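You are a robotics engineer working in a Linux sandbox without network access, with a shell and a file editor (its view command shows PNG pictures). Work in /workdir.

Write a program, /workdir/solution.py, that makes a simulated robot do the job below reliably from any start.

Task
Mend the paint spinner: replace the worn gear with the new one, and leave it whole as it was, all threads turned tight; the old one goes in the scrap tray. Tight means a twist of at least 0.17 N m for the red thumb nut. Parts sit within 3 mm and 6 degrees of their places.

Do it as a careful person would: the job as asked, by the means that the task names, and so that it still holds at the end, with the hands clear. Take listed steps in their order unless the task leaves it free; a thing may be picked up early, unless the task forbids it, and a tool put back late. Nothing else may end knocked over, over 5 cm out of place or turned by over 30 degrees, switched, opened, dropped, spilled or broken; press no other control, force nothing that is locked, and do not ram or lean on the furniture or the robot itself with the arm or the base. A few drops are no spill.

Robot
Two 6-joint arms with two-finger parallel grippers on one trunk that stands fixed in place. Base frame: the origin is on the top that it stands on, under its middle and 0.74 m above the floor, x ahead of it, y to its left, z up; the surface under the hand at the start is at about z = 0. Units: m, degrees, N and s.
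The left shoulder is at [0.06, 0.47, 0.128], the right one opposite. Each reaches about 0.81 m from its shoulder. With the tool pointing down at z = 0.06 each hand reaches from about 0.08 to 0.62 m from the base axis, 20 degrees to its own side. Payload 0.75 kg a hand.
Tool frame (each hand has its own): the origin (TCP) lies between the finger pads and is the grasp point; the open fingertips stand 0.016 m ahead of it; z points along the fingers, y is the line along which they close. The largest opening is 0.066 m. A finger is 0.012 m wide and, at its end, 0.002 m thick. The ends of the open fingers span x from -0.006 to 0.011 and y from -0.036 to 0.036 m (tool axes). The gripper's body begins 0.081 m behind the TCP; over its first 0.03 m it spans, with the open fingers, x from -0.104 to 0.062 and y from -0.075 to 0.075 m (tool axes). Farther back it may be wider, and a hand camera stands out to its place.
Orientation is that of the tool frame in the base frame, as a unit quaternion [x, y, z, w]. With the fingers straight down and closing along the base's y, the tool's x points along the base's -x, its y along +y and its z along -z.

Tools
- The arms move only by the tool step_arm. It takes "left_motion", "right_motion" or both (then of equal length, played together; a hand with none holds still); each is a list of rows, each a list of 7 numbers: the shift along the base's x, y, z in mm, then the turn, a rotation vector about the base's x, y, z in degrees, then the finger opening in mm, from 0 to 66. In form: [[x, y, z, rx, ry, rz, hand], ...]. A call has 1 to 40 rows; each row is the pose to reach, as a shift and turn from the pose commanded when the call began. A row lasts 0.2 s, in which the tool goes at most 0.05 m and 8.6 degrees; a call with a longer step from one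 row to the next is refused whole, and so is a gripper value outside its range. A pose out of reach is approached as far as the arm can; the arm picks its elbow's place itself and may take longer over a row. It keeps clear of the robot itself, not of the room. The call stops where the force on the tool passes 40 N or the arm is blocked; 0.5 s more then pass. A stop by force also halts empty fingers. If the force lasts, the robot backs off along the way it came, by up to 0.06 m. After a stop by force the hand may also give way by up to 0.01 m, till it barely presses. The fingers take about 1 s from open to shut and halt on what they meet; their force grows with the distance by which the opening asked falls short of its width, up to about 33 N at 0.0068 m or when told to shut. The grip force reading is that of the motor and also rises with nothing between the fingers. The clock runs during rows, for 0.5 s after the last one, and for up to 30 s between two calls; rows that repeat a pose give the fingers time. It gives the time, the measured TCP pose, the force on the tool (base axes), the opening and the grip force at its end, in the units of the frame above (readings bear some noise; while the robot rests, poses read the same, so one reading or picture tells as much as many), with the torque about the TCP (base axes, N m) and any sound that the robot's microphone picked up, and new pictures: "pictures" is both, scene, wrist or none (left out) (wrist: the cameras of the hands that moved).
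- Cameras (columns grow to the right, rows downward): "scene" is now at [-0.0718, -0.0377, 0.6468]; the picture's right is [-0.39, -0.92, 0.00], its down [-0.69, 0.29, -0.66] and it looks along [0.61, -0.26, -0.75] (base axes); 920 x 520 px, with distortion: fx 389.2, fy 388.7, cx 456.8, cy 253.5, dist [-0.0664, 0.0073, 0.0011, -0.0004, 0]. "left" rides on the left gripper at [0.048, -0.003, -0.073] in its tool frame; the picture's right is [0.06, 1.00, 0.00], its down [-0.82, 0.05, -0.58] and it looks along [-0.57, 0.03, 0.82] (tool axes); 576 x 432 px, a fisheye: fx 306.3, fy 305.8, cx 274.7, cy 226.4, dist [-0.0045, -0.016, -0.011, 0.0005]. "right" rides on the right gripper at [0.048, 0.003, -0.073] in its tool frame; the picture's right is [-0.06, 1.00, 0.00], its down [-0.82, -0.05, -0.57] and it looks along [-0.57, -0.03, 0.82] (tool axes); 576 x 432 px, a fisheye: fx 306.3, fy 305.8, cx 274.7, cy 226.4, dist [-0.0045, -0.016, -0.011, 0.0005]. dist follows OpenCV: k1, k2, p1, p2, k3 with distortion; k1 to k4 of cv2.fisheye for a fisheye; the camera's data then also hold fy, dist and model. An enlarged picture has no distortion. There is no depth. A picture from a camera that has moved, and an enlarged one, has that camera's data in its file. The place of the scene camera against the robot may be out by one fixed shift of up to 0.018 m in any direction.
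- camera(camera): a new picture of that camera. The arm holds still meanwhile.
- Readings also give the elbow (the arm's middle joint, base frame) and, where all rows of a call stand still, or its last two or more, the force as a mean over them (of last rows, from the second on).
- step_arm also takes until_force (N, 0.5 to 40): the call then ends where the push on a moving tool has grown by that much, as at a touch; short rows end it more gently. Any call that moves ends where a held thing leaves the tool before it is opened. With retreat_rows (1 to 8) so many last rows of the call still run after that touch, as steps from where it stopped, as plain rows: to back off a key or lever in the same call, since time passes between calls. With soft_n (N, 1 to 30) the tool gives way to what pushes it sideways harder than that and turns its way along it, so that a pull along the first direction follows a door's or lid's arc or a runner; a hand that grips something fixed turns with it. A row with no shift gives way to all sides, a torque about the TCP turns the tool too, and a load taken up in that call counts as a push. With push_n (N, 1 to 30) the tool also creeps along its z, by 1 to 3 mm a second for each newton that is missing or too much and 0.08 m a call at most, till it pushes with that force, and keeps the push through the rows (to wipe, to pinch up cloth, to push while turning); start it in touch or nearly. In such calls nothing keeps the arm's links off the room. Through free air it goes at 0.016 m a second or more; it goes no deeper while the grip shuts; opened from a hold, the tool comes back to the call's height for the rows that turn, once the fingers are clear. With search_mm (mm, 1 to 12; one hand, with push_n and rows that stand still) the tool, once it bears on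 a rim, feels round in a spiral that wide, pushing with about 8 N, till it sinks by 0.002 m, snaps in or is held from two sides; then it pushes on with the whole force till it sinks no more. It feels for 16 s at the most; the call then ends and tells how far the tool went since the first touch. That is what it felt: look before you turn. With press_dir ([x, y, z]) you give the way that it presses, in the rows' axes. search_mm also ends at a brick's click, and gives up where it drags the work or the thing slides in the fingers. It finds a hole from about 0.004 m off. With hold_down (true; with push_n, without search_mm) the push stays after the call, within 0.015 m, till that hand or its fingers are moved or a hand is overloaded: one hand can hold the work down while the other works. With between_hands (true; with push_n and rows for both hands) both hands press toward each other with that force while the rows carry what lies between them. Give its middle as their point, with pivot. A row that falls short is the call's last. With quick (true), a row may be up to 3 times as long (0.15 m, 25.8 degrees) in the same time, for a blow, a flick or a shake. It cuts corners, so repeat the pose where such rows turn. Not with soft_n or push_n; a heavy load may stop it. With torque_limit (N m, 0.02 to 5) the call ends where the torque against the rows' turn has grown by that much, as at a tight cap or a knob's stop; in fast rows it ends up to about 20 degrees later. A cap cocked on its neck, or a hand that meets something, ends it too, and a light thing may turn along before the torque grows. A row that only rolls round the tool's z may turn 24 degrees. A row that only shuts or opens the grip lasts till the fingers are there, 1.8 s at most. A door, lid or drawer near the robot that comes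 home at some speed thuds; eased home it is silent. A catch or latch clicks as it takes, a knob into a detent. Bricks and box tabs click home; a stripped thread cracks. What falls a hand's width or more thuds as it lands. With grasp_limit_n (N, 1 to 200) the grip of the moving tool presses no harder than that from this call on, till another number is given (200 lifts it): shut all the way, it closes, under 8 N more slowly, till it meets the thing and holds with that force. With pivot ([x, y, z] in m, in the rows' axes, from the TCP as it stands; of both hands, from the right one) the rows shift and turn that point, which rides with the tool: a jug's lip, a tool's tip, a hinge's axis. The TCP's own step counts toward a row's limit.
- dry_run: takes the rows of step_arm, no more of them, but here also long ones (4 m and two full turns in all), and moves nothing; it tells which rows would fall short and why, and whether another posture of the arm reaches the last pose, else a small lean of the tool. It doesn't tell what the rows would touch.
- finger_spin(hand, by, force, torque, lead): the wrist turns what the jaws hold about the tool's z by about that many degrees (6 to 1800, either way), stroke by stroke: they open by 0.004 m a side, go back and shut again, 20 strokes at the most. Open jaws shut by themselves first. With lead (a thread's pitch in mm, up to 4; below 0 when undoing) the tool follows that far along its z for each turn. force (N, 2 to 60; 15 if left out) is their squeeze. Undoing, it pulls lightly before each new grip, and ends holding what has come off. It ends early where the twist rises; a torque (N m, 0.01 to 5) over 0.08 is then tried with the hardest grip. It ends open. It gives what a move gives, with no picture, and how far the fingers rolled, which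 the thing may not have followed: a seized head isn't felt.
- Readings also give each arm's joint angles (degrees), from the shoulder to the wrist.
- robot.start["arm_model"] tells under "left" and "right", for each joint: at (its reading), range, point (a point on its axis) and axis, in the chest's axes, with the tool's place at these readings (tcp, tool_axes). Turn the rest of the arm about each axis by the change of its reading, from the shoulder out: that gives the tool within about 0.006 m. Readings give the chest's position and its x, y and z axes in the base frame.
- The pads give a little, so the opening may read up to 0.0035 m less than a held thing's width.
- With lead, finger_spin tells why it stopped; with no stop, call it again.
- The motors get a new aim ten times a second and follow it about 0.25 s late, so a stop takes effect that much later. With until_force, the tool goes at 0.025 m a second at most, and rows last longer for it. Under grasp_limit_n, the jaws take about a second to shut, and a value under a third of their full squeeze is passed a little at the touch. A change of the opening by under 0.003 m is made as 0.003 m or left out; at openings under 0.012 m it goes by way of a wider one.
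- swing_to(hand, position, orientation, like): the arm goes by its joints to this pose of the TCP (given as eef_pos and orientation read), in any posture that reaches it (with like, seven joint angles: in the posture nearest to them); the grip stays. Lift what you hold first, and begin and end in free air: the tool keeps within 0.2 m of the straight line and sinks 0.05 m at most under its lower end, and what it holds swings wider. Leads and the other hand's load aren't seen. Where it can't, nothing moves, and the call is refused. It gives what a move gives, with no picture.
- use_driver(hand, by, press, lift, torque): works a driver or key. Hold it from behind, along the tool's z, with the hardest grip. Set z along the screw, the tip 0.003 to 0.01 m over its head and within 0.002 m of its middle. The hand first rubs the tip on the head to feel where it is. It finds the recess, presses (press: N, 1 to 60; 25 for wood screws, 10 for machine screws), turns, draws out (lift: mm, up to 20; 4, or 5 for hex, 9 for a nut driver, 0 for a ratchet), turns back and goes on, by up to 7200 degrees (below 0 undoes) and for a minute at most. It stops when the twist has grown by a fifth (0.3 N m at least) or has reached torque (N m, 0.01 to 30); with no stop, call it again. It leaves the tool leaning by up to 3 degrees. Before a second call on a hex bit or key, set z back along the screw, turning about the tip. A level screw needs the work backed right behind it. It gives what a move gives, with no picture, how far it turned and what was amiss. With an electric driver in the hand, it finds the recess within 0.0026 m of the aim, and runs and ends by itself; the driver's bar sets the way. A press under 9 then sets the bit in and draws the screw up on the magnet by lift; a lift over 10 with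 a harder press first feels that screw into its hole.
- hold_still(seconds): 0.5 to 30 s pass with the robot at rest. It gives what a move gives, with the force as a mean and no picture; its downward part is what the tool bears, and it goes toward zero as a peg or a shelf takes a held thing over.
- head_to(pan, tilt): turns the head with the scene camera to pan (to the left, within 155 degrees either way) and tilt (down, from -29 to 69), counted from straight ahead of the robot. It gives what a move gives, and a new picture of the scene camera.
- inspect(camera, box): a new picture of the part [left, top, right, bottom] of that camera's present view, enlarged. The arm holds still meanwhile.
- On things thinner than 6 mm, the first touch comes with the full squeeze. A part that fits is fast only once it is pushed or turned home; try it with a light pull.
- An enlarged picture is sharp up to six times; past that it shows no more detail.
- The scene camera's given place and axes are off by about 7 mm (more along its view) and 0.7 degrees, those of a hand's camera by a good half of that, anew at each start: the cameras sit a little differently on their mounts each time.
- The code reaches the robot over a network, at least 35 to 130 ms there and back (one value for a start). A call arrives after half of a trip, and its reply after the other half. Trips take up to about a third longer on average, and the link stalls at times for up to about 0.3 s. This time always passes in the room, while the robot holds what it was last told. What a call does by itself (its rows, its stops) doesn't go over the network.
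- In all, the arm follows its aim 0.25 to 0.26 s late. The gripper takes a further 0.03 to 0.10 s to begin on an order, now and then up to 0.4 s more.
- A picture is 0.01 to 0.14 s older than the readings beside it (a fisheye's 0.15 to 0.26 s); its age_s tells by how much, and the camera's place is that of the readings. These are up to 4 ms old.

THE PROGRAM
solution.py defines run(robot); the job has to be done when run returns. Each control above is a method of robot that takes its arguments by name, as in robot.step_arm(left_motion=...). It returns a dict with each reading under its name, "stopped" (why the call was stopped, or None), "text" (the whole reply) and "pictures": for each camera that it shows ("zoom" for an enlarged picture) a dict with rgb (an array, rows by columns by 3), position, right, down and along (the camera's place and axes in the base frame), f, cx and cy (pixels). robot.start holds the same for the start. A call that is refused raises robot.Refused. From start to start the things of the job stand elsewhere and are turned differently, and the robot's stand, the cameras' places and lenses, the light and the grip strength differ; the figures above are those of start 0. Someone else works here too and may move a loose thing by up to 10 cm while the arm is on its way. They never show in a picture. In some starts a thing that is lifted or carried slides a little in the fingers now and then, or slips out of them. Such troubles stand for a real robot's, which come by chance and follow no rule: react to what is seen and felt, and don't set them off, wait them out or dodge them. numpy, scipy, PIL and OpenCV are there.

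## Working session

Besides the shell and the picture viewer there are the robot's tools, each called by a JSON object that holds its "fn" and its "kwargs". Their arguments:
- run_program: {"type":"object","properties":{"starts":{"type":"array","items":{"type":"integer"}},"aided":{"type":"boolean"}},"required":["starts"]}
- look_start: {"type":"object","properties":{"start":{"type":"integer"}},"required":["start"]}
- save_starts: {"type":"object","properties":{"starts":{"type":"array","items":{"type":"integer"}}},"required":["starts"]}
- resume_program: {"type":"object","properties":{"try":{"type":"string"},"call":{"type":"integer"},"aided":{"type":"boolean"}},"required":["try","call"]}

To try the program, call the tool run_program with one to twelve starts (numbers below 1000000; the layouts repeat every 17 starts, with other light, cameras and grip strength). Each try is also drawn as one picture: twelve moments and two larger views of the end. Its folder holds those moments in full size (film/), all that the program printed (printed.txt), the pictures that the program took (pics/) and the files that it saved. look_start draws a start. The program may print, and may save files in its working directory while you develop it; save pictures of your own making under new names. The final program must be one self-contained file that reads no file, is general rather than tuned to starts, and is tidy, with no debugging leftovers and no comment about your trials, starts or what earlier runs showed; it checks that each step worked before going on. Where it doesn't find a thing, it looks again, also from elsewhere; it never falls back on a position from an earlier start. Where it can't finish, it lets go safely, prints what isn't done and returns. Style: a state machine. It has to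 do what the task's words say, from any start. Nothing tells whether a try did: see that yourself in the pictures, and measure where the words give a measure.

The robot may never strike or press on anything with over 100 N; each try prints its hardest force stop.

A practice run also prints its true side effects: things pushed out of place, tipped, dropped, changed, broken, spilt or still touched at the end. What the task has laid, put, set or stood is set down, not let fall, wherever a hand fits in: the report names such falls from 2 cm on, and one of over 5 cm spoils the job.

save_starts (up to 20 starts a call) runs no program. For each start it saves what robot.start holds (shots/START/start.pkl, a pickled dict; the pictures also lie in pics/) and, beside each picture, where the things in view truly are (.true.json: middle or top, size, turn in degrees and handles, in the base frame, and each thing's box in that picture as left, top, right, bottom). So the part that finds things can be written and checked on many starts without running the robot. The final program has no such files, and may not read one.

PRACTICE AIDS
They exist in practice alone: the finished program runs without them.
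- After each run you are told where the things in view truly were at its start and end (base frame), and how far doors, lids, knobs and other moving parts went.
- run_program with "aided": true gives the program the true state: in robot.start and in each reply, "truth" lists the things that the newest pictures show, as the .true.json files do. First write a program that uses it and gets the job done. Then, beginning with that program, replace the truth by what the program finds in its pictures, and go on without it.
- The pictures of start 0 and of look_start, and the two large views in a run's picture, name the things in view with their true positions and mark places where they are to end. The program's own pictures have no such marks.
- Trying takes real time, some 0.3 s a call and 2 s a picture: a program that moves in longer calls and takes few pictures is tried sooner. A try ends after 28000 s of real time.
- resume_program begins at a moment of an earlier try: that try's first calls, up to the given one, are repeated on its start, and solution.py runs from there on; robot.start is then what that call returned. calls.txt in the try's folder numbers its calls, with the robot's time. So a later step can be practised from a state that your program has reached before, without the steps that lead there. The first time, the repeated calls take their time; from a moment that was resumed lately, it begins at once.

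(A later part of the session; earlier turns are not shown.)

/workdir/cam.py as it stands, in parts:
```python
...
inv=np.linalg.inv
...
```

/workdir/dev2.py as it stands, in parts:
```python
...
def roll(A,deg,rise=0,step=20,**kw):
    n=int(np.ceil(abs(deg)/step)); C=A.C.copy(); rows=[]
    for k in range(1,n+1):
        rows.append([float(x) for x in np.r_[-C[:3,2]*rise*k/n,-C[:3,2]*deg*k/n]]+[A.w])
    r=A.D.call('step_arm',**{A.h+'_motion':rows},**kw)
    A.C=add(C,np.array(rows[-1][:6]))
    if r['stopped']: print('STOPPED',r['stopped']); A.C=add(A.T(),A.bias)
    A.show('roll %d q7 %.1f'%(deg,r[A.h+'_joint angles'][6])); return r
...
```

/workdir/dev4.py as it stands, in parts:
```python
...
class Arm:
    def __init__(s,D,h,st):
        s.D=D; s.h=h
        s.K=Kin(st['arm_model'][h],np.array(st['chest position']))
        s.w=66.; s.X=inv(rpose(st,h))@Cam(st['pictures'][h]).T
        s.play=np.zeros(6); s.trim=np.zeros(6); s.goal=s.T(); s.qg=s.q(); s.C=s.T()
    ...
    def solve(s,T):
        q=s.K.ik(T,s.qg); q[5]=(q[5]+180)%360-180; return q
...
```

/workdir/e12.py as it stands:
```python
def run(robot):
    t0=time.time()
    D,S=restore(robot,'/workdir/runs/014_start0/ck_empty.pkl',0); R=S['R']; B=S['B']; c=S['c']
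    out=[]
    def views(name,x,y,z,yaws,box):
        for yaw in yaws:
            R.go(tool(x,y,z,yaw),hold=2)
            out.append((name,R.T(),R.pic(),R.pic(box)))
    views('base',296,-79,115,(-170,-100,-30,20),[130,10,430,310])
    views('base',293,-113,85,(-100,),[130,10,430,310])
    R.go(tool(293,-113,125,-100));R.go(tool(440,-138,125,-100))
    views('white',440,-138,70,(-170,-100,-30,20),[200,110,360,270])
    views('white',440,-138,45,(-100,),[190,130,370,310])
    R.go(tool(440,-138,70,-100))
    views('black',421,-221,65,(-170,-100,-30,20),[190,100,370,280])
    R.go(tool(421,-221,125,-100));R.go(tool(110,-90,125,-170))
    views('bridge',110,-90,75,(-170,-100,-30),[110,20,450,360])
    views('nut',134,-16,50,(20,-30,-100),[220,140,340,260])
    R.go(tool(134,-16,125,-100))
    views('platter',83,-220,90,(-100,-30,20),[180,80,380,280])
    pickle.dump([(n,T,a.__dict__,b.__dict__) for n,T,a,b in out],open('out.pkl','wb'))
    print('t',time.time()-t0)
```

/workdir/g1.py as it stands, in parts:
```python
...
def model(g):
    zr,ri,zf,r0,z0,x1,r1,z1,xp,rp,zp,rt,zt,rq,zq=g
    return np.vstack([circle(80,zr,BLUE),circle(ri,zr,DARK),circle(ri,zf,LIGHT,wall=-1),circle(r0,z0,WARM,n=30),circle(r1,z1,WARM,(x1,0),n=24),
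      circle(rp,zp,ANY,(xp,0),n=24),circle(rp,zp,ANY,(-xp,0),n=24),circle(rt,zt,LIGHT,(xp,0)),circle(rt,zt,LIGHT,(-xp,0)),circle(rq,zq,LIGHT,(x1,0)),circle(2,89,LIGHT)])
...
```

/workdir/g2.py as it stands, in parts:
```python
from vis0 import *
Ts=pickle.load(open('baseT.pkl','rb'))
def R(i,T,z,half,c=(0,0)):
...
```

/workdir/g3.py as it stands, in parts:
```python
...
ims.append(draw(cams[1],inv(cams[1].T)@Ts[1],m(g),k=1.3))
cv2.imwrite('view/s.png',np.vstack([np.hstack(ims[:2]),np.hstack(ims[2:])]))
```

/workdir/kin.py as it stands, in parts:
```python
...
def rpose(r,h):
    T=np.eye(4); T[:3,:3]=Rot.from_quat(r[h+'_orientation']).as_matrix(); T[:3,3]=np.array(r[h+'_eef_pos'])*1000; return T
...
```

```bash
mkdir -p /workdir/src; cd /workdir; cat > src/a_head.py <<'E'
"""Mends the paint spinner: strips it, scraps the worn gear, fits the new one and builds it up again.

Lengths are in mm and angles in degrees. Poses are 4 x 4 matrices in the frame of the arm's readings.
"""
from dataclasses import dataclass
from itertools import product

import cv2
import numpy as np
from numpy.linalg import inv, norm
from scipy.optimize import least_squares
from scipy.spatial.transform import Rotation


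# ---------------------------------------------------------------------------------------- poses

def pose(x=0., y=0., z=0., rx=0., ry=0., rz=0.):
    """A pose from a position and a rotation vector."""
    T = np.eye(4)
    T[:3, :3] = Rotation.from_rotvec([rx, ry, rz], degrees=True).as_matrix()
    T[:3, 3] = x, y, z
    return T


def down(x, y, z, yaw):
    """The tool pointing down, with its x axis (the camera's side) along the azimuth yaw."""
    return pose(x, y, z, rz=yaw) @ pose(rx=180)


def gap(A, B):
    """The shift and the turn, in base axes, that lead from pose B to pose A."""
    turn = Rotation.from_matrix(A[:3, :3] @ B[:3, :3].T).as_rotvec(degrees=True)
    return np.r_[A[:3, 3] - B[:3, 3], turn]


def moved(T, shift=(0, 0, 0), turn=(0, 0, 0)):
    """T shifted, and turned about its own origin, in base axes."""
    out = pose(0, 0, 0, *turn) @ T
    out[:3, 3] = T[:3, 3] + shift
    return out


def raised(T, by):
    return moved(T, (0, 0, by))


def apply(T, points):
    return np.asarray(points, float) @ T[:3, :3].T + T[:3, 3]


def frame(axes, origin):
    """A pose from three rounded axes and an origin in metres."""
    u, _, v = np.linalg.svd(np.array(axes, float).T)
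    T = np.eye(4)
    T[:3, :3], T[:3, 3] = u @ v, np.array(origin) * 1000
    return T


def heading(vector):
    return np.degrees(np.arctan2(vector[1], vector[0]))


def angle(a, b):
    return np.degrees(np.arctan2(norm(np.cross(a, b)), a @ b))


def wrap(value, period=360):
    return (value + period / 2) % period - period / 2


def span(half, step):
    count = int(round(half / step))
    return np.arange(-count, count + 1) * step

E
cat > src/b_shapes.py <<'E'

# --------------------------------------------------------------------------------------- shapes
# A shape is a table of edge points: place, outward normal, wall (the point shows only where its
# wall faces the camera) and tone (how the colour inside differs from the colour outside).

ANY, LIGHT, DARK = (0, 0, 0), (.5, .5, .5), (-.5, -.5, -.5)
COOL, WARM, RED = (-1, 0, 1), (1, 0, -1), (1, -1, 0)


def circle(radius, z, tone, centre=(0, 0), count=None, wall=0):
    count = count or int(np.clip(radius * 6, 16, 160))
    a = np.arange(count) * 2 * np.pi / count
    normal = np.stack([np.cos(a), np.sin(a), 0 * a], 1)
    return np.c_[normal * radius + [*centre, z], normal, np.full(count, wall), np.tile(tone, (count, 1))]


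def polygon(corners, z, tone, step=2.):
    corners, rows = np.array(corners, float), []
    for a, b in zip(corners, np.roll(corners, -1, 0)):
        along, count = (b - a) / norm(b - a), max(1, round(norm(b - a) / step))
        rows += [[*(a + (b - a) * (k + .5) / count), z, along[1], -along[0], 0, 0, *tone] for k in range(count)]
    return np.array(rows)


def box(x0, y0, x1, y1, z, tone, step=2.):
    return polygon([(x0, y0), (x1, y0), (x1, y1), (x0, y1)], z, tone, step)


def teeth(count, tip, root, tip_width, root_width, z, tone):
    profile = (root, -root_width), (tip, -tip_width), (tip, tip_width), (root, root_width)
    polar = [(r, 2 * np.pi * k / count + w / 2 / r) for k in range(count) for r, w in profile]
    return polygon([(r * np.cos(a), r * np.sin(a)) for r, a in polar], z, tone, 9)


def join(*shapes):
    return np.vstack(shapes)

E
cat > src/c_view.py <<'E'

# --------------------------------------------------------------------------------------- vision

class View:
    """A picture with its camera, in which shapes are sought and fitted by their edges."""

    def __init__(self, picture, correction=np.eye(4)):
        self.rgb = picture['rgb']
        self.pose = correction @ frame([picture[k] for k in ('right', 'down', 'along')], picture['position'])
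        self.focal = np.array([picture['f'], picture.get('fy', picture['f'])])
        self.centre = np.array([picture['cx'], picture['cy']])
        self.model, self.dist = picture.get('model'), picture.get('dist')
        self.size = np.array(self.rgb.shape[1::-1])
        self.log = np.log(self.rgb.astype(np.float32) + 25)
        self.hidden = np.zeros(self.rgb.shape[:2], np.uint8)

    def project(self, points):
        p = apply(inv(self.pose), points)
        xy = p[..., :2] / np.maximum(p[..., 2:], 1)
        if self.dist is not None:
            r = np.hypot(xy[..., :1], xy[..., 1:]) + 1e-9
            if self.model == 'fisheye':
                t = np.arctan(r)
                xy = xy * t / r * np.polyval([*self.dist[::-1], 1], t * t)
            else:
                xy = xy * np.polyval([self.dist[1], self.dist[0], 1], r * r)
        return xy * self.focal + self.centre

    def scale(self, point):
        """Pixels for each mm at this point."""
        return self.focal[0] / norm(point - self.pose[:3, 3])

    def hide(self, points):
        """Leaves out what lies behind the hull of these points."""
        hull = cv2.convexHull(np.clip(self.project(points), -2e4, 2e4).astype(np.int32))
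        cv2.fillConvexPoly(self.hidden, hull, 1)

    def shows(self, uv):
        inside = ((uv > 3) & (uv < self.size - 4)).all(-1)
        col, row = np.moveaxis(np.clip(np.rint(uv), 0, self.size - 1).astype(int), -1, 0)
        return inside & (self.hidden[row, col] == 0), row, col

    def sample(self, points):
        """The log colours at these points, and which of them are in view."""
        seen, row, col = self.shows(self.project(points))
        return self.log[row, col], seen

    def trace(self, T, shape):
        """A shape's points in space and in the picture, their normals there, and which face the camera."""
        points, outward = apply(T, shape[:, :3]), shape[:, 3:6] @ T[:3, :3].T
        uv = self.project(points)
        along = self.project(points + .05 * np.cross(T[:3, 2], outward)) - uv
        normal = along[:, ::-1] * [1, -1] / (norm(along, axis=1)[:, None] + 1e-12)
        normal *= np.sign(((self.project(points + .05 * outward) - uv) * normal).sum(1))[:, None]
        sight = self.pose[:3, 3] - points
        facing = shape[:, 6] * (outward * sight).sum(1) >= .15 * norm(sight, axis=1) * abs(shape[:, 6])
        return points, uv, normal, facing

    @staticmethod
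    def response(change, tone):
        """How strongly a change of colour across an edge agrees with the edge's tone."""
        return np.where(tone.any(-1), (change * tone).sum(-1), .5 * norm(change, axis=-1))

    def seek(self, poses, shifts, shape, blur, contrast=.1):
        """Scores the shape at every pose under every shift; blur is in mm. Gives a table of poses by shifts."""
        sigma = max(.8, blur * self.scale(poses[0][:3, 3]))
        smooth = cv2.GaussianBlur(self.log, (0, 0), sigma) * (-2.5 * sigma)
        d_row, d_col = np.gradient(smooth, axis=(0, 1))
        table = np.zeros((len(poses), len(shifts)))
        for i, T in enumerate(poses):
            points, _, normal, facing = self.trace(T, shape)
            points, normal, tone = points[facing], normal[facing].astype(np.float32), shape[facing, 7:]
            for k in range(0, len(shifts), 2000):
                seen, row, col = self.shows(self.project(points + shifts[k:k + 2000, None]))
                value = self.response(d_col[row, col] * normal[:, :1] + d_row[row, col] * normal[:, 1:], tone)
                votes = (seen * value / (abs(value) + contrast)).sum(1)
                table[i, k:k + 2000] = votes / np.maximum(seen.sum(1), .4 * len(points))
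        return table

    def best(self, poses, shifts, shape, blur):
        table = self.seek(poses, shifts, shape, blur)
        i, k = np.unravel_index(table.argmax(), table.shape)
        return moved(poses[i], shifts[k])

    def edges(self, T, shape, reach):
        """Looks for each point's edge within reach pixels. Gives the points, edges, normals, offsets and weights."""
        _, uv, normal, facing = self.trace(T, shape)
        keep = facing & self.shows(uv)[0]
        shape, uv, normal = shape[keep], uv[keep], normal[keep]
        if not keep.any():
            return shape[:, :3], uv, normal, np.zeros(0), np.zeros(0)
        steps = span(reach + 1, .5)
        grid = (uv[:, None] + normal[:, None] * steps[:, None]).astype(np.float32)
        profile = cv2.remap(cv2.GaussianBlur(self.log, (0, 0), .8), grid[..., 0], grid[..., 1], cv2.INTER_CUBIC,
                            borderMode=cv2.BORDER_REPLICATE)
        value = self.response(profile[:, :-2] - profile[:, 2:], shape[:, None, 7:])
        before, here, after = value[:, :-2], value[:, 1:-1], value[:, 2:]
        merit = (here > before) * (here >= after) * here * np.exp(-(steps[2:-2] / reach) ** 2)
        at = np.arange(len(uv)), merit.argmax(1)
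        found, peak = merit[at] > 0, here[at]
        bend = np.minimum(before[at] - 2 * peak + after[at], -1e-9)
        offset = found * (steps[2:-2][at[1]] + .25 * (before[at] - after[at]) / bend)
        return shape[:, :3], uv + normal * offset[:, None], normal, offset, found * peak ** 2 / (peak ** 2 + .02 ** 2)

    def fit(self, T, shape, doubt, reaches=(1., .7, .5, .4, .3)):
        """Refines the pose T, which may be off by doubt (three shifts, three turns); reaches are in mm."""
        twist, pixels = np.zeros(6), self.scale(T[:3, 3])
        for reach in np.maximum(np.array(reaches) * pixels, 1.5):
            points, uv, normal, _, weight = self.edges(T @ pose(*twist), shape, reach)

            def misses(v):
                return ((self.project(apply(T @ pose(*v), points)) - uv) * normal).sum(1)

            for _ in range(4):
                miss = misses(twist)
                slopes = np.stack([(misses(twist + .01 * e) - miss) / .01 for e in np.eye(6)], 1)
                weighted = slopes.T * weight / (1 + (4 * miss / reach) ** 2)
                twist -= np.linalg.solve(weighted @ slopes + np.diag(np.power(doubt, -2.)),
                                         weighted @ miss + twist / np.square(doubt))
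        return T @ pose(*twist)

    def match(self, T, shape):
        """The share of the shape's visible points that lie on an edge."""
        within = max(.7, .15 * self.scale(T[:3, 3]))
        _, _, _, offset, weight = self.edges(T, shape, 3 * within)
        return (weight * (abs(offset) < within)).sum() / max(len(offset), .15 * len(shape))


def level_grid(half, step):
    return np.array([(x, y, 0) for x, y in product(span(half, step), repeat=2)], float)

E
cat > vt.py <<'E'
import pickle,json,numpy as np,cv2,time
for f in ('a_head','b_shapes','c_view'): exec(open(f'/workdir/src/{f}.py').read())
np.set_printoptions(precision=2,suppress=True,linewidth=170)
def from_cam(d):
    T=d['T']; p=dict(rgb=d['rgb'],right=T[:3,0],down=T[:3,1],along=T[:3,2],position=T[:3,3]/1000,f=d['fx'],fy=d['fy'],cx=d['cx'],cy=d['cy'])
    if d['model']!='pinhole': p.update(model=d['model'],dist=d['dist'])
    return View(p)
def load(f):
    f=f.replace('.png','').replace('.json',''); p=json.load(open(f+'.json')); p['rgb']=cv2.imread(f+'.png')[...,::-1].copy(); return View(p)
def draw(v,T,M,k=1.3,col=(0,255,0),im=None):
    if im is None:
        im=v.rgb[...,::-1].copy(); im[v.hidden>0]=im[v.hidden>0]//2+np.uint8([60,0,60])
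        im=cv2.resize(im,None,fx=k,fy=k,interpolation=cv2.INTER_CUBIC)
    _,u,n,ok=v.trace(T,M); ok&=v.shows(u)[0]
    for p in u[ok]: cv2.circle(im,tuple(int(x) for x in ((p+.5)*k-.5)*16),16,col,-1,cv2.LINE_AA,4)
    return im
def tile(ims,cols,out='view/s.png',k=1):
    h=max(i.shape[0] for i in ims); w=max(i.shape[1] for i in ims); S=np.zeros((-(-len(ims)//cols)*h,cols*w,3),np.uint8)
    for j,i in enumerate(ims): S[j//cols*h:j//cols*h+i.shape[0],j%cols*w:j%cols*w+i.shape[1]]=i
    cv2.imwrite('/workdir/'+out,cv2.resize(S,None,fx=k,fy=k,interpolation=cv2.INTER_AREA))
def desc(T): return '%s tilt %s yaw %.1f'%(T[:3,3],T[:2,2]*57.3,heading(T[:3,0]))
def bundle(views,Ts,model,g0,gs,prior,reaches):
    g=np.array(g0,float); V=np.zeros((len(views),6)); m=len(g)
    for reach in reaches:
        obs=[]
        for v,T,x in zip(views,Ts,V):
            M=model(g); _,u,n,ok=v.trace(T@pose(*x),M); ok&=v.shows(u)[0]; obs.append((ok,)+v.edges(T@pose(*x),M,reach))
        def f(x):
            M=model(x[:m]); r=[]
            for k,(v,T,(ok,_,u,n,_,w)) in enumerate(zip(views,Ts,obs)):
                y=x[m+6*k:m+6*k+6]; e=((v.project(apply(T@pose(*y),M[ok,:3]))-u)*n).sum(1); s=reach/4
                r+=[np.sqrt(w)*np.sign(e)*s*np.sqrt(np.log1p((e/s)**2)),y/prior]
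            return np.concatenate(r+[(x[:m]-g0)/gs])
        r=least_squares(f,np.r_[g,V.ravel()],max_nfev=12); g=r.x[:m]; V=r.x[m:].reshape(-1,6)
    print('geom',g,'rms %.3f'%np.sqrt(np.mean(r.fun**2)))
    return g,[T@pose(*v) for T,v in zip(Ts,V)]
O=[(n,T,from_cam(a),from_cam(b)) for n,T,a,b in pickle.load(open('/workdir/runs/016_start0/out.pkl','rb'))]
E
cat > g5.py <<'E'
from vt import *
def locate(v,T,rough,fine,per,nph=8):
    T=v.best([T],level_grid(10,.7),rough,.7)
    ray=(T[:3,3]-v.pose[:3,3]); ray/=norm(ray)
    sh=np.array([s+ray*d for s in level_grid(1.2,.3) for d in span(4,1)])
    T=v.best([T@pose(rz=a) for a in np.arange(nph)*per/nph],sh,fine,.25)
    return v.fit(T,fine,[3,3,3,2,2,3])
for N in (40,41,42):
  for i in (5,6,7,8,9):
    v=O[i][3]; t0=time.time(); fine=join(teeth(N,21,19,.9,2.05,6,LIGHT),circle(2.74,21,DARK,count=40))
    T=locate(v,pose(440,-138,8),join(circle(20,6,LIGHT,count=40),circle(2.7,21,DARK)),fine,360/N); print(N,desc(T),'%.2f'%v.match(T,fine),'%.1fs'%(time.time()-t0))
for N in (51,52,53):
  for i in (10,11,12,13):
    v=O[i][3]; fine=join(teeth(N,26.8,25,.8,1.9,5,ANY),circle(4.35,15,DARK,count=40))
    T=locate(v,pose(421,-221,8),join(circle(26,5,ANY,count=40),circle(4.3,15,DARK)),fine,360/N); print(N,desc(T),'%.2f'%v.match(T,fine))
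E
python g5.py
```

```text
40 [ 439.07 -137.01    8.  ] tilt [-0.66  0.42] yaw 3.5 0.52 0.3s
40 [ 439.84 -136.19    7.78] tilt [-0.58 -0.68] yaw 0.5 0.47 0.3s
40 [ 439.94 -135.13    8.38] tilt [-1.12 -1.43] yaw 7.7 0.47 0.3s
40 [ 438.65 -134.64    8.65] tilt [ 0.52 -2.45] yaw 5.4 0.49 0.3s
40 [ 440.32 -136.39    7.91] tilt [-0.34 -0.36] yaw 0.4 0.47 0.3s
41 [ 437.69 -136.85   10.74] tilt [ 0.27 -0.58] yaw 2.9 0.55 0.3s
41 [ 439.16 -138.78   12.21] tilt [0.31 0.9 ] yaw 2.9 0.42 0.3s
41 [ 441.53 -137.08   11.8 ] tilt [-2.07  0.94] yaw 3.0 0.45 0.3s
41 [ 439.32 -135.72   10.74] tilt [0.94 0.79] yaw 7.1 0.57 0.3s
41 [ 439.8  -138.62   10.99] tilt [0.3  0.95] yaw 2.7 0.44 0.3s
42 [ 435.99 -137.17   13.97] tilt [ 0.68 -0.29] yaw 3.0 0.86 0.3s
42 [ 438.56 -139.33   13.91] tilt [ 1.   -0.04] yaw 3.1 0.89 0.3s
42 [ 441.23 -137.4    13.69] tilt [0.94 0.28] yaw 3.1 0.89 0.3s
42 [ 440.98 -135.28   13.81] tilt [0.63 0.24] yaw 3.0 0.87 0.3s
42 [ 439.18 -139.33   12.6 ] tilt [1.08 0.01] yaw 3.0 0.87 0.3s
51 [ 419.93 -220.79    8.03] tilt [1.1  0.35] yaw 3.4 0.44
51 [ 420.7  -220.29    9.  ] tilt [ 0.91 -0.69] yaw 1.3 0.38
51 [ 420.48 -219.54    8.06] tilt [0.9  1.42] yaw 5.6 0.43
51 [ 419.66 -218.86    8.24] tilt [ 0.22 -0.68] yaw -0.1 0.45
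52 [ 419.33 -220.55    9.08] tilt [ 0.65 -0.53] yaw 2.6 0.74
52 [ 420.62 -220.45    9.48] tilt [ 1.08 -0.15] yaw 2.6 0.81
52 [ 421.13 -219.56    9.39] tilt [0.69 0.17] yaw 2.5 0.75
52 [ 420.29 -219.06    9.4 ] tilt [0.76 0.28] yaw 2.6 0.81
53 [ 419.53 -220.42    8.59] tilt [ 0.44 -0.74] yaw 4.4 0.40
53 [ 420.87 -220.67   11.98] tilt [-0.33 -1.4 ] yaw 0.1 0.46
53 [ 422.01 -219.69   11.2 ] tilt [0.19 0.41] yaw -0.3 0.38
53 [ 421.48 -218.92   11.44] tilt [0.4  0.12] yaw 5.9 0.49
```

```bash
cd /workdir; cat > g5.py <<'E'
from vt import *
def locate(v,T,rough,fine,per,nph=8):
    T=v.best([T],level_grid(10,.7),rough,.7)
    ray=(T[:3,3]-v.pose[:3,3]); ray/=norm(ray)
    sh=np.array([s+ray*d for s in level_grid(1.2,.3) for d in span(4,1)])
    T=v.best([T@pose(rz=a) for a in np.arange(nph)*per/nph],sh,fine,.25)
    return v.fit(T,fine,[3,3,3,2,2,3])
def run(idx,T0,rough,m,g0,gs,per):
    vs=[O[i][3] for i in idx]; g0=np.array(g0,float)
    Ts=[locate(v,T0,rough,m(g0),per) for v in vs]
    g,Ts=bundle(vs,Ts,m,g0,np.array(gs),np.array([3,3,3,2,2,3]),(4,3,2,2))
    for v,T in zip(vs,Ts): print(desc(T),'%.2f'%v.match(T,m(g)))
    return draw(vs[1],Ts[1],m(g))
ims=[]
m=lambda g:join(teeth(42,21.9,g[0],g[1],g[2],g[3],LIGHT),circle(g[4],21,DARK,count=40))
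ims.append(run((5,6,7,8,9),pose(440,-138,8),join(circle(21,6,LIGHT,count=40),circle(2.7,21,DARK)),m,[20,.9,2.05,6,2.74],[1,1,1,2,1],360/42))
m=lambda g:join(teeth(52,26.9,g[0],g[1],g[2],g[3],ANY),circle(g[4],15,DARK,count=40),circle(g[5],15,ANY,count=40))
ims.append(run((10,11,12,13),pose(421,-221,8),join(circle(26,5,ANY,count=40),circle(4.3,15,DARK)),m,[25,.8,1.9,5,4.35,9.7],[1,1,1,2,1,1],360/52))
m=lambda g:join(teeth(36,12.5,g[0],g[1],g[2],14,RED),circle(g[3],14,DARK,count=40))
ims.append(run((17,18,19),pose(134,-16,0),join(circle(12.2,14,RED,count=40),circle(3.2,14,DARK)),m,[11.8,.6,1.4,3.23],[1,1,1,1],10))
def m(g): return join(box(-73,-14,73,14,10,WARM)*[g[0]/73,g[6]/14,1,1,1,1,1,1,1,1],circle(g[1],10,(-1,0,0),count=24),*[circle(g[2],10,(-1,0,0),(s*g[3],0),20) for s in(1,-1)],*[circle(g[4],10,(-1,0,0),(s*65,0),20) for s in(1,-1)])
vs=[O[i][3] for i in(14,15,16)]; g0=np.array([73,4.4,3,34,3.2,65,14])
Ts=[v.fit(v.best([pose(111,-89,0,rz=a) for a in range(-176,-164)],level_grid(5,.7),m(g0),.6),m(g0),[3,3,3,2,2,2]) for v in vs]
g,Ts=bundle(vs,Ts,m,g0,np.full(7,1),np.array([3,3,3,1,1,2]),(4,3,2))
for v,T in zip(vs,Ts): print(desc(T),'%.2f'%v.match(T,m(g)))
ims.append(draw(vs[1],Ts[1],m(g)))
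def m(g): return join(circle(g[0],4,COOL),circle(g[1],g[2],ANY,count=60),circle(g[3],g[2],DARK,count=30),*[circle(g[4],4,DARK,(r*np.cos(2*np.pi*k/n),r*np.sin(2*np.pi*k/n)),8) for r,n in((g[5],12),(g[6],12),(70,24)) for k in range(n)])
ims.append(run((20,21,22),pose(83,-220,0),join(circle(80,4,COOL,count=40),circle(4.3,20,DARK)),m,[80,16,20,4.3,1.5,40,56],[1,1,2,1,1,1,1],30))
tile(ims,3,k=.85)
E
python g5.py
```

```text
geom [19.91  0.94  2.1   5.16  2.7 ] rms 0.145
[ 437.88 -136.81    9.44] tilt [ 0.97 -0.42] yaw 3.1 0.99
[ 439.03 -137.22    9.42] tilt [1.14 0.1 ] yaw 3.1 1.00
[ 439.55 -136.09    9.24] tilt [0.78 0.48] yaw 3.1 0.99
[ 439.04 -135.61    9.39] tilt [0.35 0.33] yaw 3.1 1.00
[ 439.64 -137.21    9.06] tilt [1.13 0.09] yaw 3.0 1.00
geom [25.13  0.97  2.06  4.87  4.18  9.37] rms 0.194
[ 419.51 -220.53    8.8 ] tilt [ 1.11 -0.51] yaw 2.6 0.82
[ 420.67 -220.25    9.11] tilt [1.2  0.09] yaw 2.6 0.91
[ 420.97 -219.42    8.96] tilt [0.67 0.39] yaw 2.6 0.92
[ 420.11 -219.1     9.06] tilt [0.32 0.19] yaw 2.6 0.96
geom [11.83  0.61  1.4   3.23] rms 0.271
[134.12 -15.9   -0.15] tilt [-0.11  0.85] yaw 6.1 0.97
[134.44 -16.44  -0.03] tilt [0.33 1.22] yaw 6.1 0.97
[134.26 -17.4   -0.16] tilt [0.92 0.93] yaw 6.1 0.99
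geom [72.97  4.19  2.77 33.99  3.17 65.   14.04] rms 0.313
[110.51 -89.65  -0.86] tilt [0.67 0.08] yaw -170.1 0.98
[111.45 -89.85  -0.26] tilt [ 0.98 -0.64] yaw -170.2 0.69
[111.76 -88.97  -0.4 ] tilt [0.24 1.19] yaw -170.2 0.78
geom [79.01 16.14 17.84  4.31  1.62 40.   56.  ] rms 0.218
[  82.1  -220.93    2.33] tilt [0.86 0.78] yaw 25.8 0.80
[  82.64 -220.25    2.3 ] tilt [0.44 1.17] yaw 25.8 0.79
[  82.41 -219.58    2.29] tilt [0.07 1.04] yaw 25.8 0.79
```

View /workdir/view/s.png

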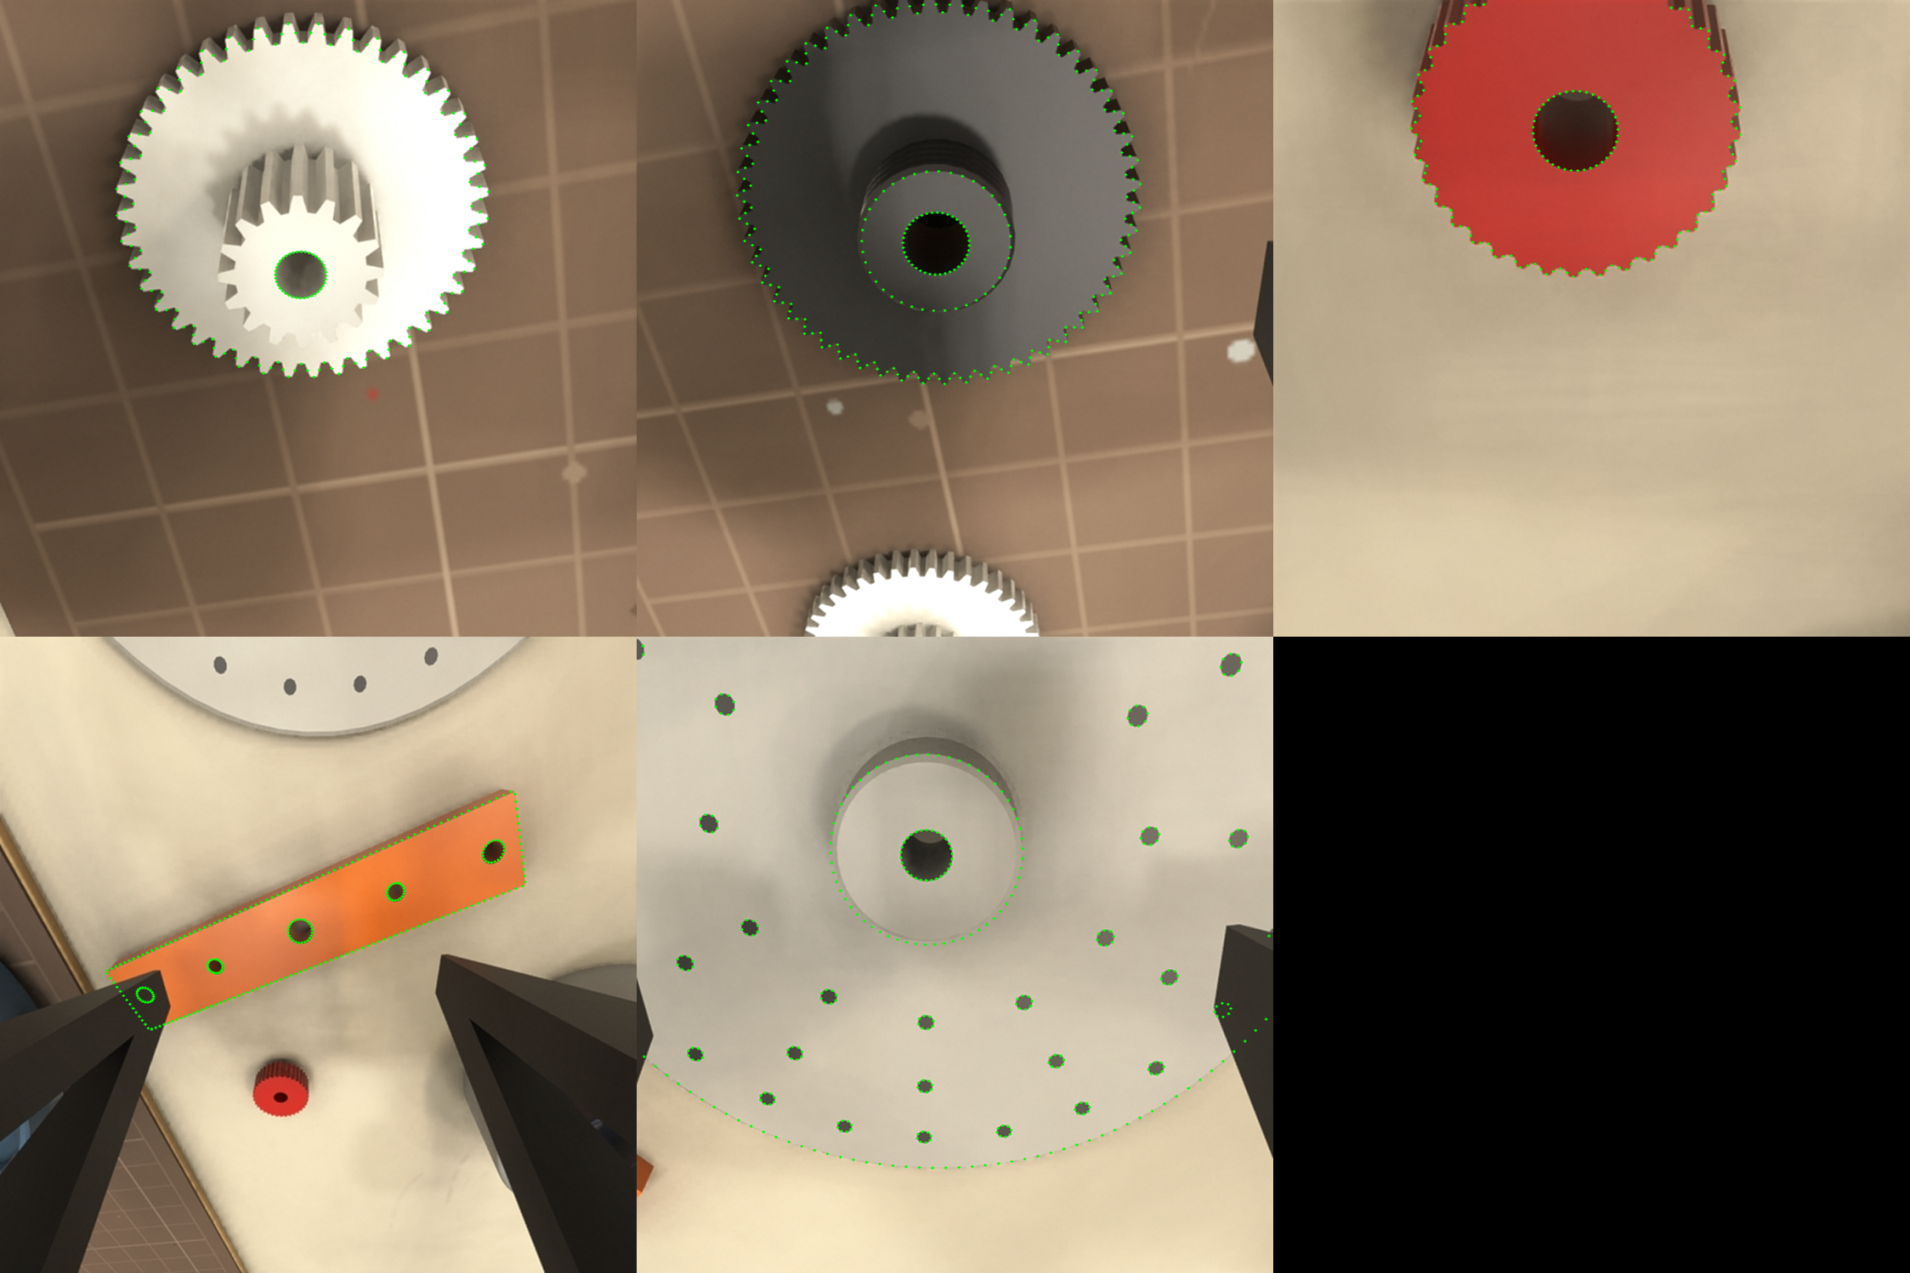

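```bash
cd /workdir; cat > g6.py <<'E'
from vt import *
S=pickle.load(open('runs/014_start0/ck_empty.pkl','rb')); X=S['R']['X']
st=pickle.load(open('shots/0/start.pkl','rb'))
import kin
X0=inv(kin.rpose(st,'right'))@View(st['pictures']['right']).pose
print(X0,X,gap(X,X0))
n,T,a,b=O[21]
a.pose=X.copy()
im=cv2.resize(np.clip((a.rgb[...,::-1]/255.)**.6*255,0,255).astype(np.uint8),None,fx=3,fy=3,interpolation=cv2.INTER_CUBIC)
for s in(1,-1):
    for z in range(16,-70,-10):
        for x in range(-20,31,10):
            u=a.project(np.array([x,s*33,z])); cv2.circle(im,tuple(int(v) for v in (u+.5)*3),3,(0,255,0) if x else (0,0,255),-1)
cv2.imwrite('view/s.png',im)
E
python g6.py
```

```text
[[ -0.06  -0.82  -0.57  47.96]
 [  1.    -0.05  -0.04   3.01]
 [  0.    -0.58   0.82 -72.37]
 [  0.     0.     0.     1.  ]] [[ -0.06  -0.81  -0.58  47.96]
 [  1.    -0.04  -0.04   4.64]
 [  0.01  -0.58   0.82 -72.3 ]
 [  0.     0.     0.     1.  ]] [ 0.    1.63  0.07  0.39 -0.28 -0.08]
```

View /workdir/view/s.png

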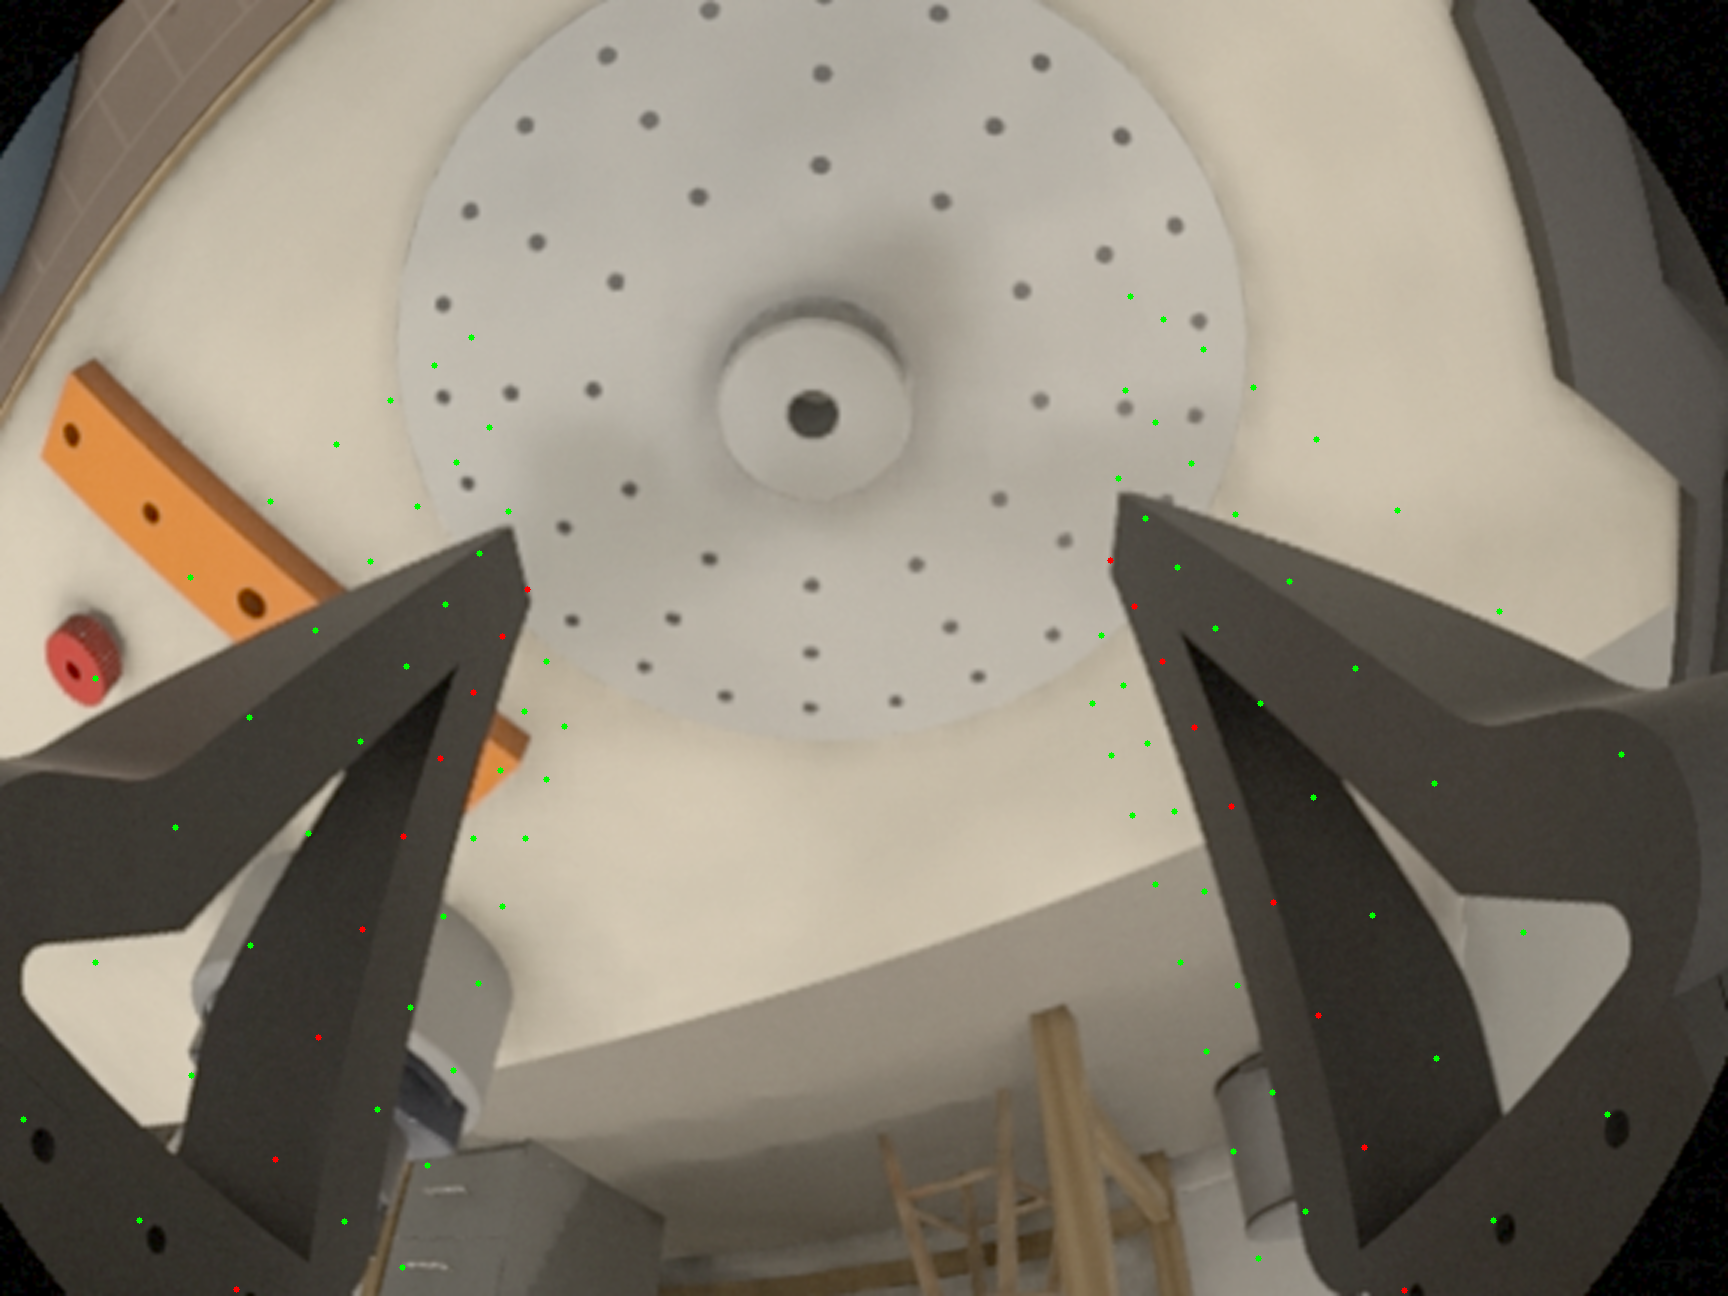

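```bash
cd /workdir; cat > g7.py <<'E'
from vt import *
Ts=[T@pose(z=7.35) for T in pickle.load(open('baseT.pkl','rb'))]
vs=[o[3] for o in O[:5]]
def band(x,y,z,r,s):
    a=np.radians(span(40,8)); return np.c_[0*a+x,y+r*np.sin(a),z+r*np.cos(a),np.tile([s,0,0,0,-1,1,0],(len(a),1))]
def m(g):
    ro,zr,zf,z1,zp,zt,zq,zs,rs,hx,hy0,hy1,hz,bx,by0,by1,bz=g
    return join(circle(ro,zr,COOL),circle(77,zr,DARK),circle(77,zf,LIGHT,wall=-1),circle(8,24,WARM,count=30),circle(5,z1,WARM,(34,0),24),
      *[circle(5.5,zp,ANY,(s*65,0),24) for s in(1,-1)],*[circle(1.55,zt,LIGHT,(s*65,0)) for s in(1,-1)],circle(1.28,zq,LIGHT,(34,0)),circle(rs,zs,LIGHT),
      box(-30,-15,30,15,0,ANY)*[hx/30,(hy0-hy1)/30,1,1,1,1,1,1,1,1]+[0,(hy0+hy1)/2,hz,0,0,0,0,0,0,0],band(bx,by0,bz,7,1),band(-bx,by1,bz,7,-1))
g0=np.array([79.7,31.7,15,17,40,49.3,45,81.5,2,30,-36.7,-66,20,10,-44.5,-59,27])
g,Ts=bundle(vs,Ts,m,g0,np.full(len(g0),2),np.array([3,3,3,1,1,2]),(6,4,3,2,2))
for v,T in zip(vs,Ts): print(desc(T),'%.2f'%v.match(T,m(g)))
ims=[draw(vs[i],Ts[i],m(g),1.6) for i in(1,2)]
S=pickle.load(open('runs/014_start0/ck_empty.pkl','rb')); X=S['R']['X']
st=pickle.load(open('shots/0/start.pkl','rb'))
import kin
X0=inv(kin.rpose(st,'right'))@View(st['pictures']['right']).pose
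def fm(g):
    side=polygon([(-10,-44),(8,16),(-1.7,16)],0,DARK,1)
    tip=np.array([[x,g[0],0,0,1,0,0,*DARK] for x in np.linspace(-.5,7,16)])
    t=np.linspace(.03,1,30); d=np.array([g[2]-g[1],-50-0]); d=d/norm(d)
    far=np.array([[g[1]+(g[2]-g[1])*k,16-50*k,0,d[1],-d[0],0,0,*DARK] for k in t])
    one=join(tip,far); return join(*[one+[0,0,s*33,0,0,0,0,0,0,0] for s in(1,-1)])
vs=[O[i][3] for i in(20,21,14,15,1)]; Ts=[O[i][1]@pose(rx=90) for i in(20,21,14,15,1)]
for v,i in zip(vs,(20,21,14,15,1)): print(gap(O[i][1]@X0,O[i][2].pose))
E
python g7.py; grep -n "s.X\|A.X\|class Cam" -r dev4.py dev2.py | head; python - <<'E'
import pickle
L=pickle.load(open('/workdir/runs/014_start0/log.pkl','rb'))
for r in L[:12]: print(r['call'],[k for k in r if k not in('kw',)][:30]); 
print(L[3]['text']); print([r for r in L if r['call']=='inspect'][0]['text'],[r for r in L if r['call']=='inspect'][0]['pictures'])
E
```

```text
geom [ 79.85  32.08  15.47  17.28  40.49  49.78  45.55  82.12   2.03  30.21 -36.96 -66.1   20.88   9.8  -44.48 -59.    24.34] rms 0.326
[295.55 -78.71   7.4 ] tilt [ 0.76 -0.12] yaw -99.7 0.73
[296.23 -78.86   7.55] tilt [1.09 0.23] yaw -99.7 0.70
[296.74 -78.25   7.37] tilt [0.84 0.64] yaw -99.8 0.71
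[296.28 -77.95   7.38] tilt [0.52 0.67] yaw -99.7 0.71
[298.73 -78.74   7.45] tilt [1.03 0.19] yaw -99.8 0.55
[ 0.23 -0.35 -0.2  -0.02  0.01  0.02]
[ 0.34 -0.25 -0.15 -0.01  0.07 -0.08]
[-0.1   0.14 -0.13 -0.02 -0.05 -0.08]
[ 0.37 -0.34 -0.3   0.01  0.01 -0.01]
[ 0.25 -0.22 -0.15 -0.01  0.02  0.11]
dev4.py:12:        s.w=66.; s.X=inv(rpose(st,h))@Cam(st['pictures'][h]).T
dev2.py:12:        s.X=inv(rpose(st,h))@Cam(st['pictures'][h]).T
dev2.py:47:        obs.append((cam.T@inv(A.X),T))
dev2.py:48:    P0=obs[-1][0]@A.X@obs[-1][1]
dev2.py:50:        X=se3(v[:6])@A.X; P=P0@se3(v[6:])
dev2.py:53:    A.X=se3(r.x[:6])@A.X; P=P0@se3(r.x[6:]); print('platter',vec(P))
hold_still ['stopped', 'text', 'clock', 'left_eef_pos', 'left_orientation', 'left_ft_force', 'left_mean force', 'left_wrist_torque', 'left_width', 'left_gripper_force', 'left_joint angles', 'left_elbow', 'right_eef_pos', 'right_orientation', 'right_ft_force', 'right_mean force', 'right_wrist_torque', 'right_width', 'right_gripper_force', 'right_joint angles', 'right_elbow', 'chest position', 'chest axes', 'head pan, tilt', 'truth', 'pictures', 'n', 'call', 'tag']
swing_to ['stopped', 'text', 'clock', 'left_eef_pos', 'left_orientation', 'left_ft_force', 'left_wrist_torque', 'left_width', 'left_gripper_force', 'left_joint angles', 'left_elbow', 'right_eef_pos', 'right_orientation', 'right_ft_force', 'right_wrist_torque', 'right_width', 'right_gripper_force', 'right_joint angles', 'right_elbow', 'chest position', 'chest axes', 'head pan, tilt', 'truth', 'pictures', 'n', 'call', 'tag']
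step_arm ['stopped', 'text', 'clock', 'left_eef_pos', 'left_orientation', 'left_ft_force', 'left_wrist_torque', 'left_width', 'left_gripper_force', 'left_joint angles', 'left_elbow', 'right_eef_pos', 'right_orientation', 'right_ft_force', 'right_wrist_torque', 'right_width', 'right_gripper_force', 'right_joint angles', 'right_elbow', "right joints allow a turn about the tool's z of", 'chest position', 'chest axes', 'head pan, tilt', 'truth', 'pictures', 'n', 'call', 'tag']
camera ['stopped', 'text', 'taken', 'truth', 'pictures', 'n', 'call', 'tag']
step_arm ['stopped', 'text', 'clock', 'left_eef_pos', 'left_orientation', 'left_ft_force', 'left_wrist_torque', 'left_width', 'left_gripper_force', 'left_joint angles', 'left_elbow', 'right_eef_pos', 'right_orientation', 'right_ft_force', 'right_wrist_torque', 'right_width', 'right_gripper_force', 'right_joint angles', 'right_elbow', "right joints allow a turn about the tool's z of", 'chest position', 'chest axes', 'head pan, tilt', 'truth', 'pictures', 'n', 'call', 'tag']
camera ['stopped', 'text', 'taken', 'truth', 'pictures', 'n', 'call', 'tag']
inspect ['stopped', 'text', '1.83 times; it has an f, cx and cy of its own', 'truth', 'pictures', 'n', 'call', 'tag']
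step_arm ['stopped', 'text', 'clock', 'left_eef_pos', 'left_orientation', 'left_ft_force', 'left_mean force', 'left_wrist_torque', 'left_width', 'left_gripper_force', 'left_joint angles', 'left_elbow', 'right_eef_pos', 'right_orientation', 'right_ft_force', 'right_mean force', 'right_wrist_torque', 'right_width', 'right_gripper_force', 'right_joint angles', 'right_elbow', "right joints allow a turn about the tool's z of", 'chest position', 'chest axes', 'head pan, tilt', 'truth', 'pictures', 'n', 'call', 'tag']
inspect ['stopped', 'text', '1.83 times; it has an f, cx and cy of its own', 'truth', 'pictures', 'n', 'call', 'tag']
step_arm ['stopped', 'text', 'clock', 'left_eef_pos', 'left_orientation', 'left_ft_force', 'left_mean force', 'left_wrist_torque', 'left_width', 'left_gripper_force', 'left_joint angles', 'left_elbow', 'right_eef_pos', 'right_orientation', 'right_ft_force', 'right_mean force', 'right_wrist_torque', 'right_width', 'right_gripper_force', 'right_joint angles', 'right_elbow', "right joints allow a turn about the tool's z of", 'chest position', 'chest axes', 'head pan, tilt', 'truth', 'pictures', 'n', 'call', 'tag']
camera ['stopped', 'text', 'taken', 'truth', 'pictures', 'n', 'call', 'tag']
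inspect ['stopped', 'text', '1.83 times; it has an f, cx and cy of its own', 'truth', 'pictures', 'n', 'call', 'tag']
taken
1.83 times; it has an f, cx and cy of its own {'zoom': {'position': array([ 0.2862, -0.1249,  0.1364]), 'right': array([-0.9737,  0.2278,  0.0099]), 'down': array([0.1931, 0.8012, 0.5663]), 'along': array([ 0.1211,  0.5533, -0.8241]), 'f': 561.5, 'cx': 274.0, 'cy': 378.1, 'age_s': 0.202}}
```

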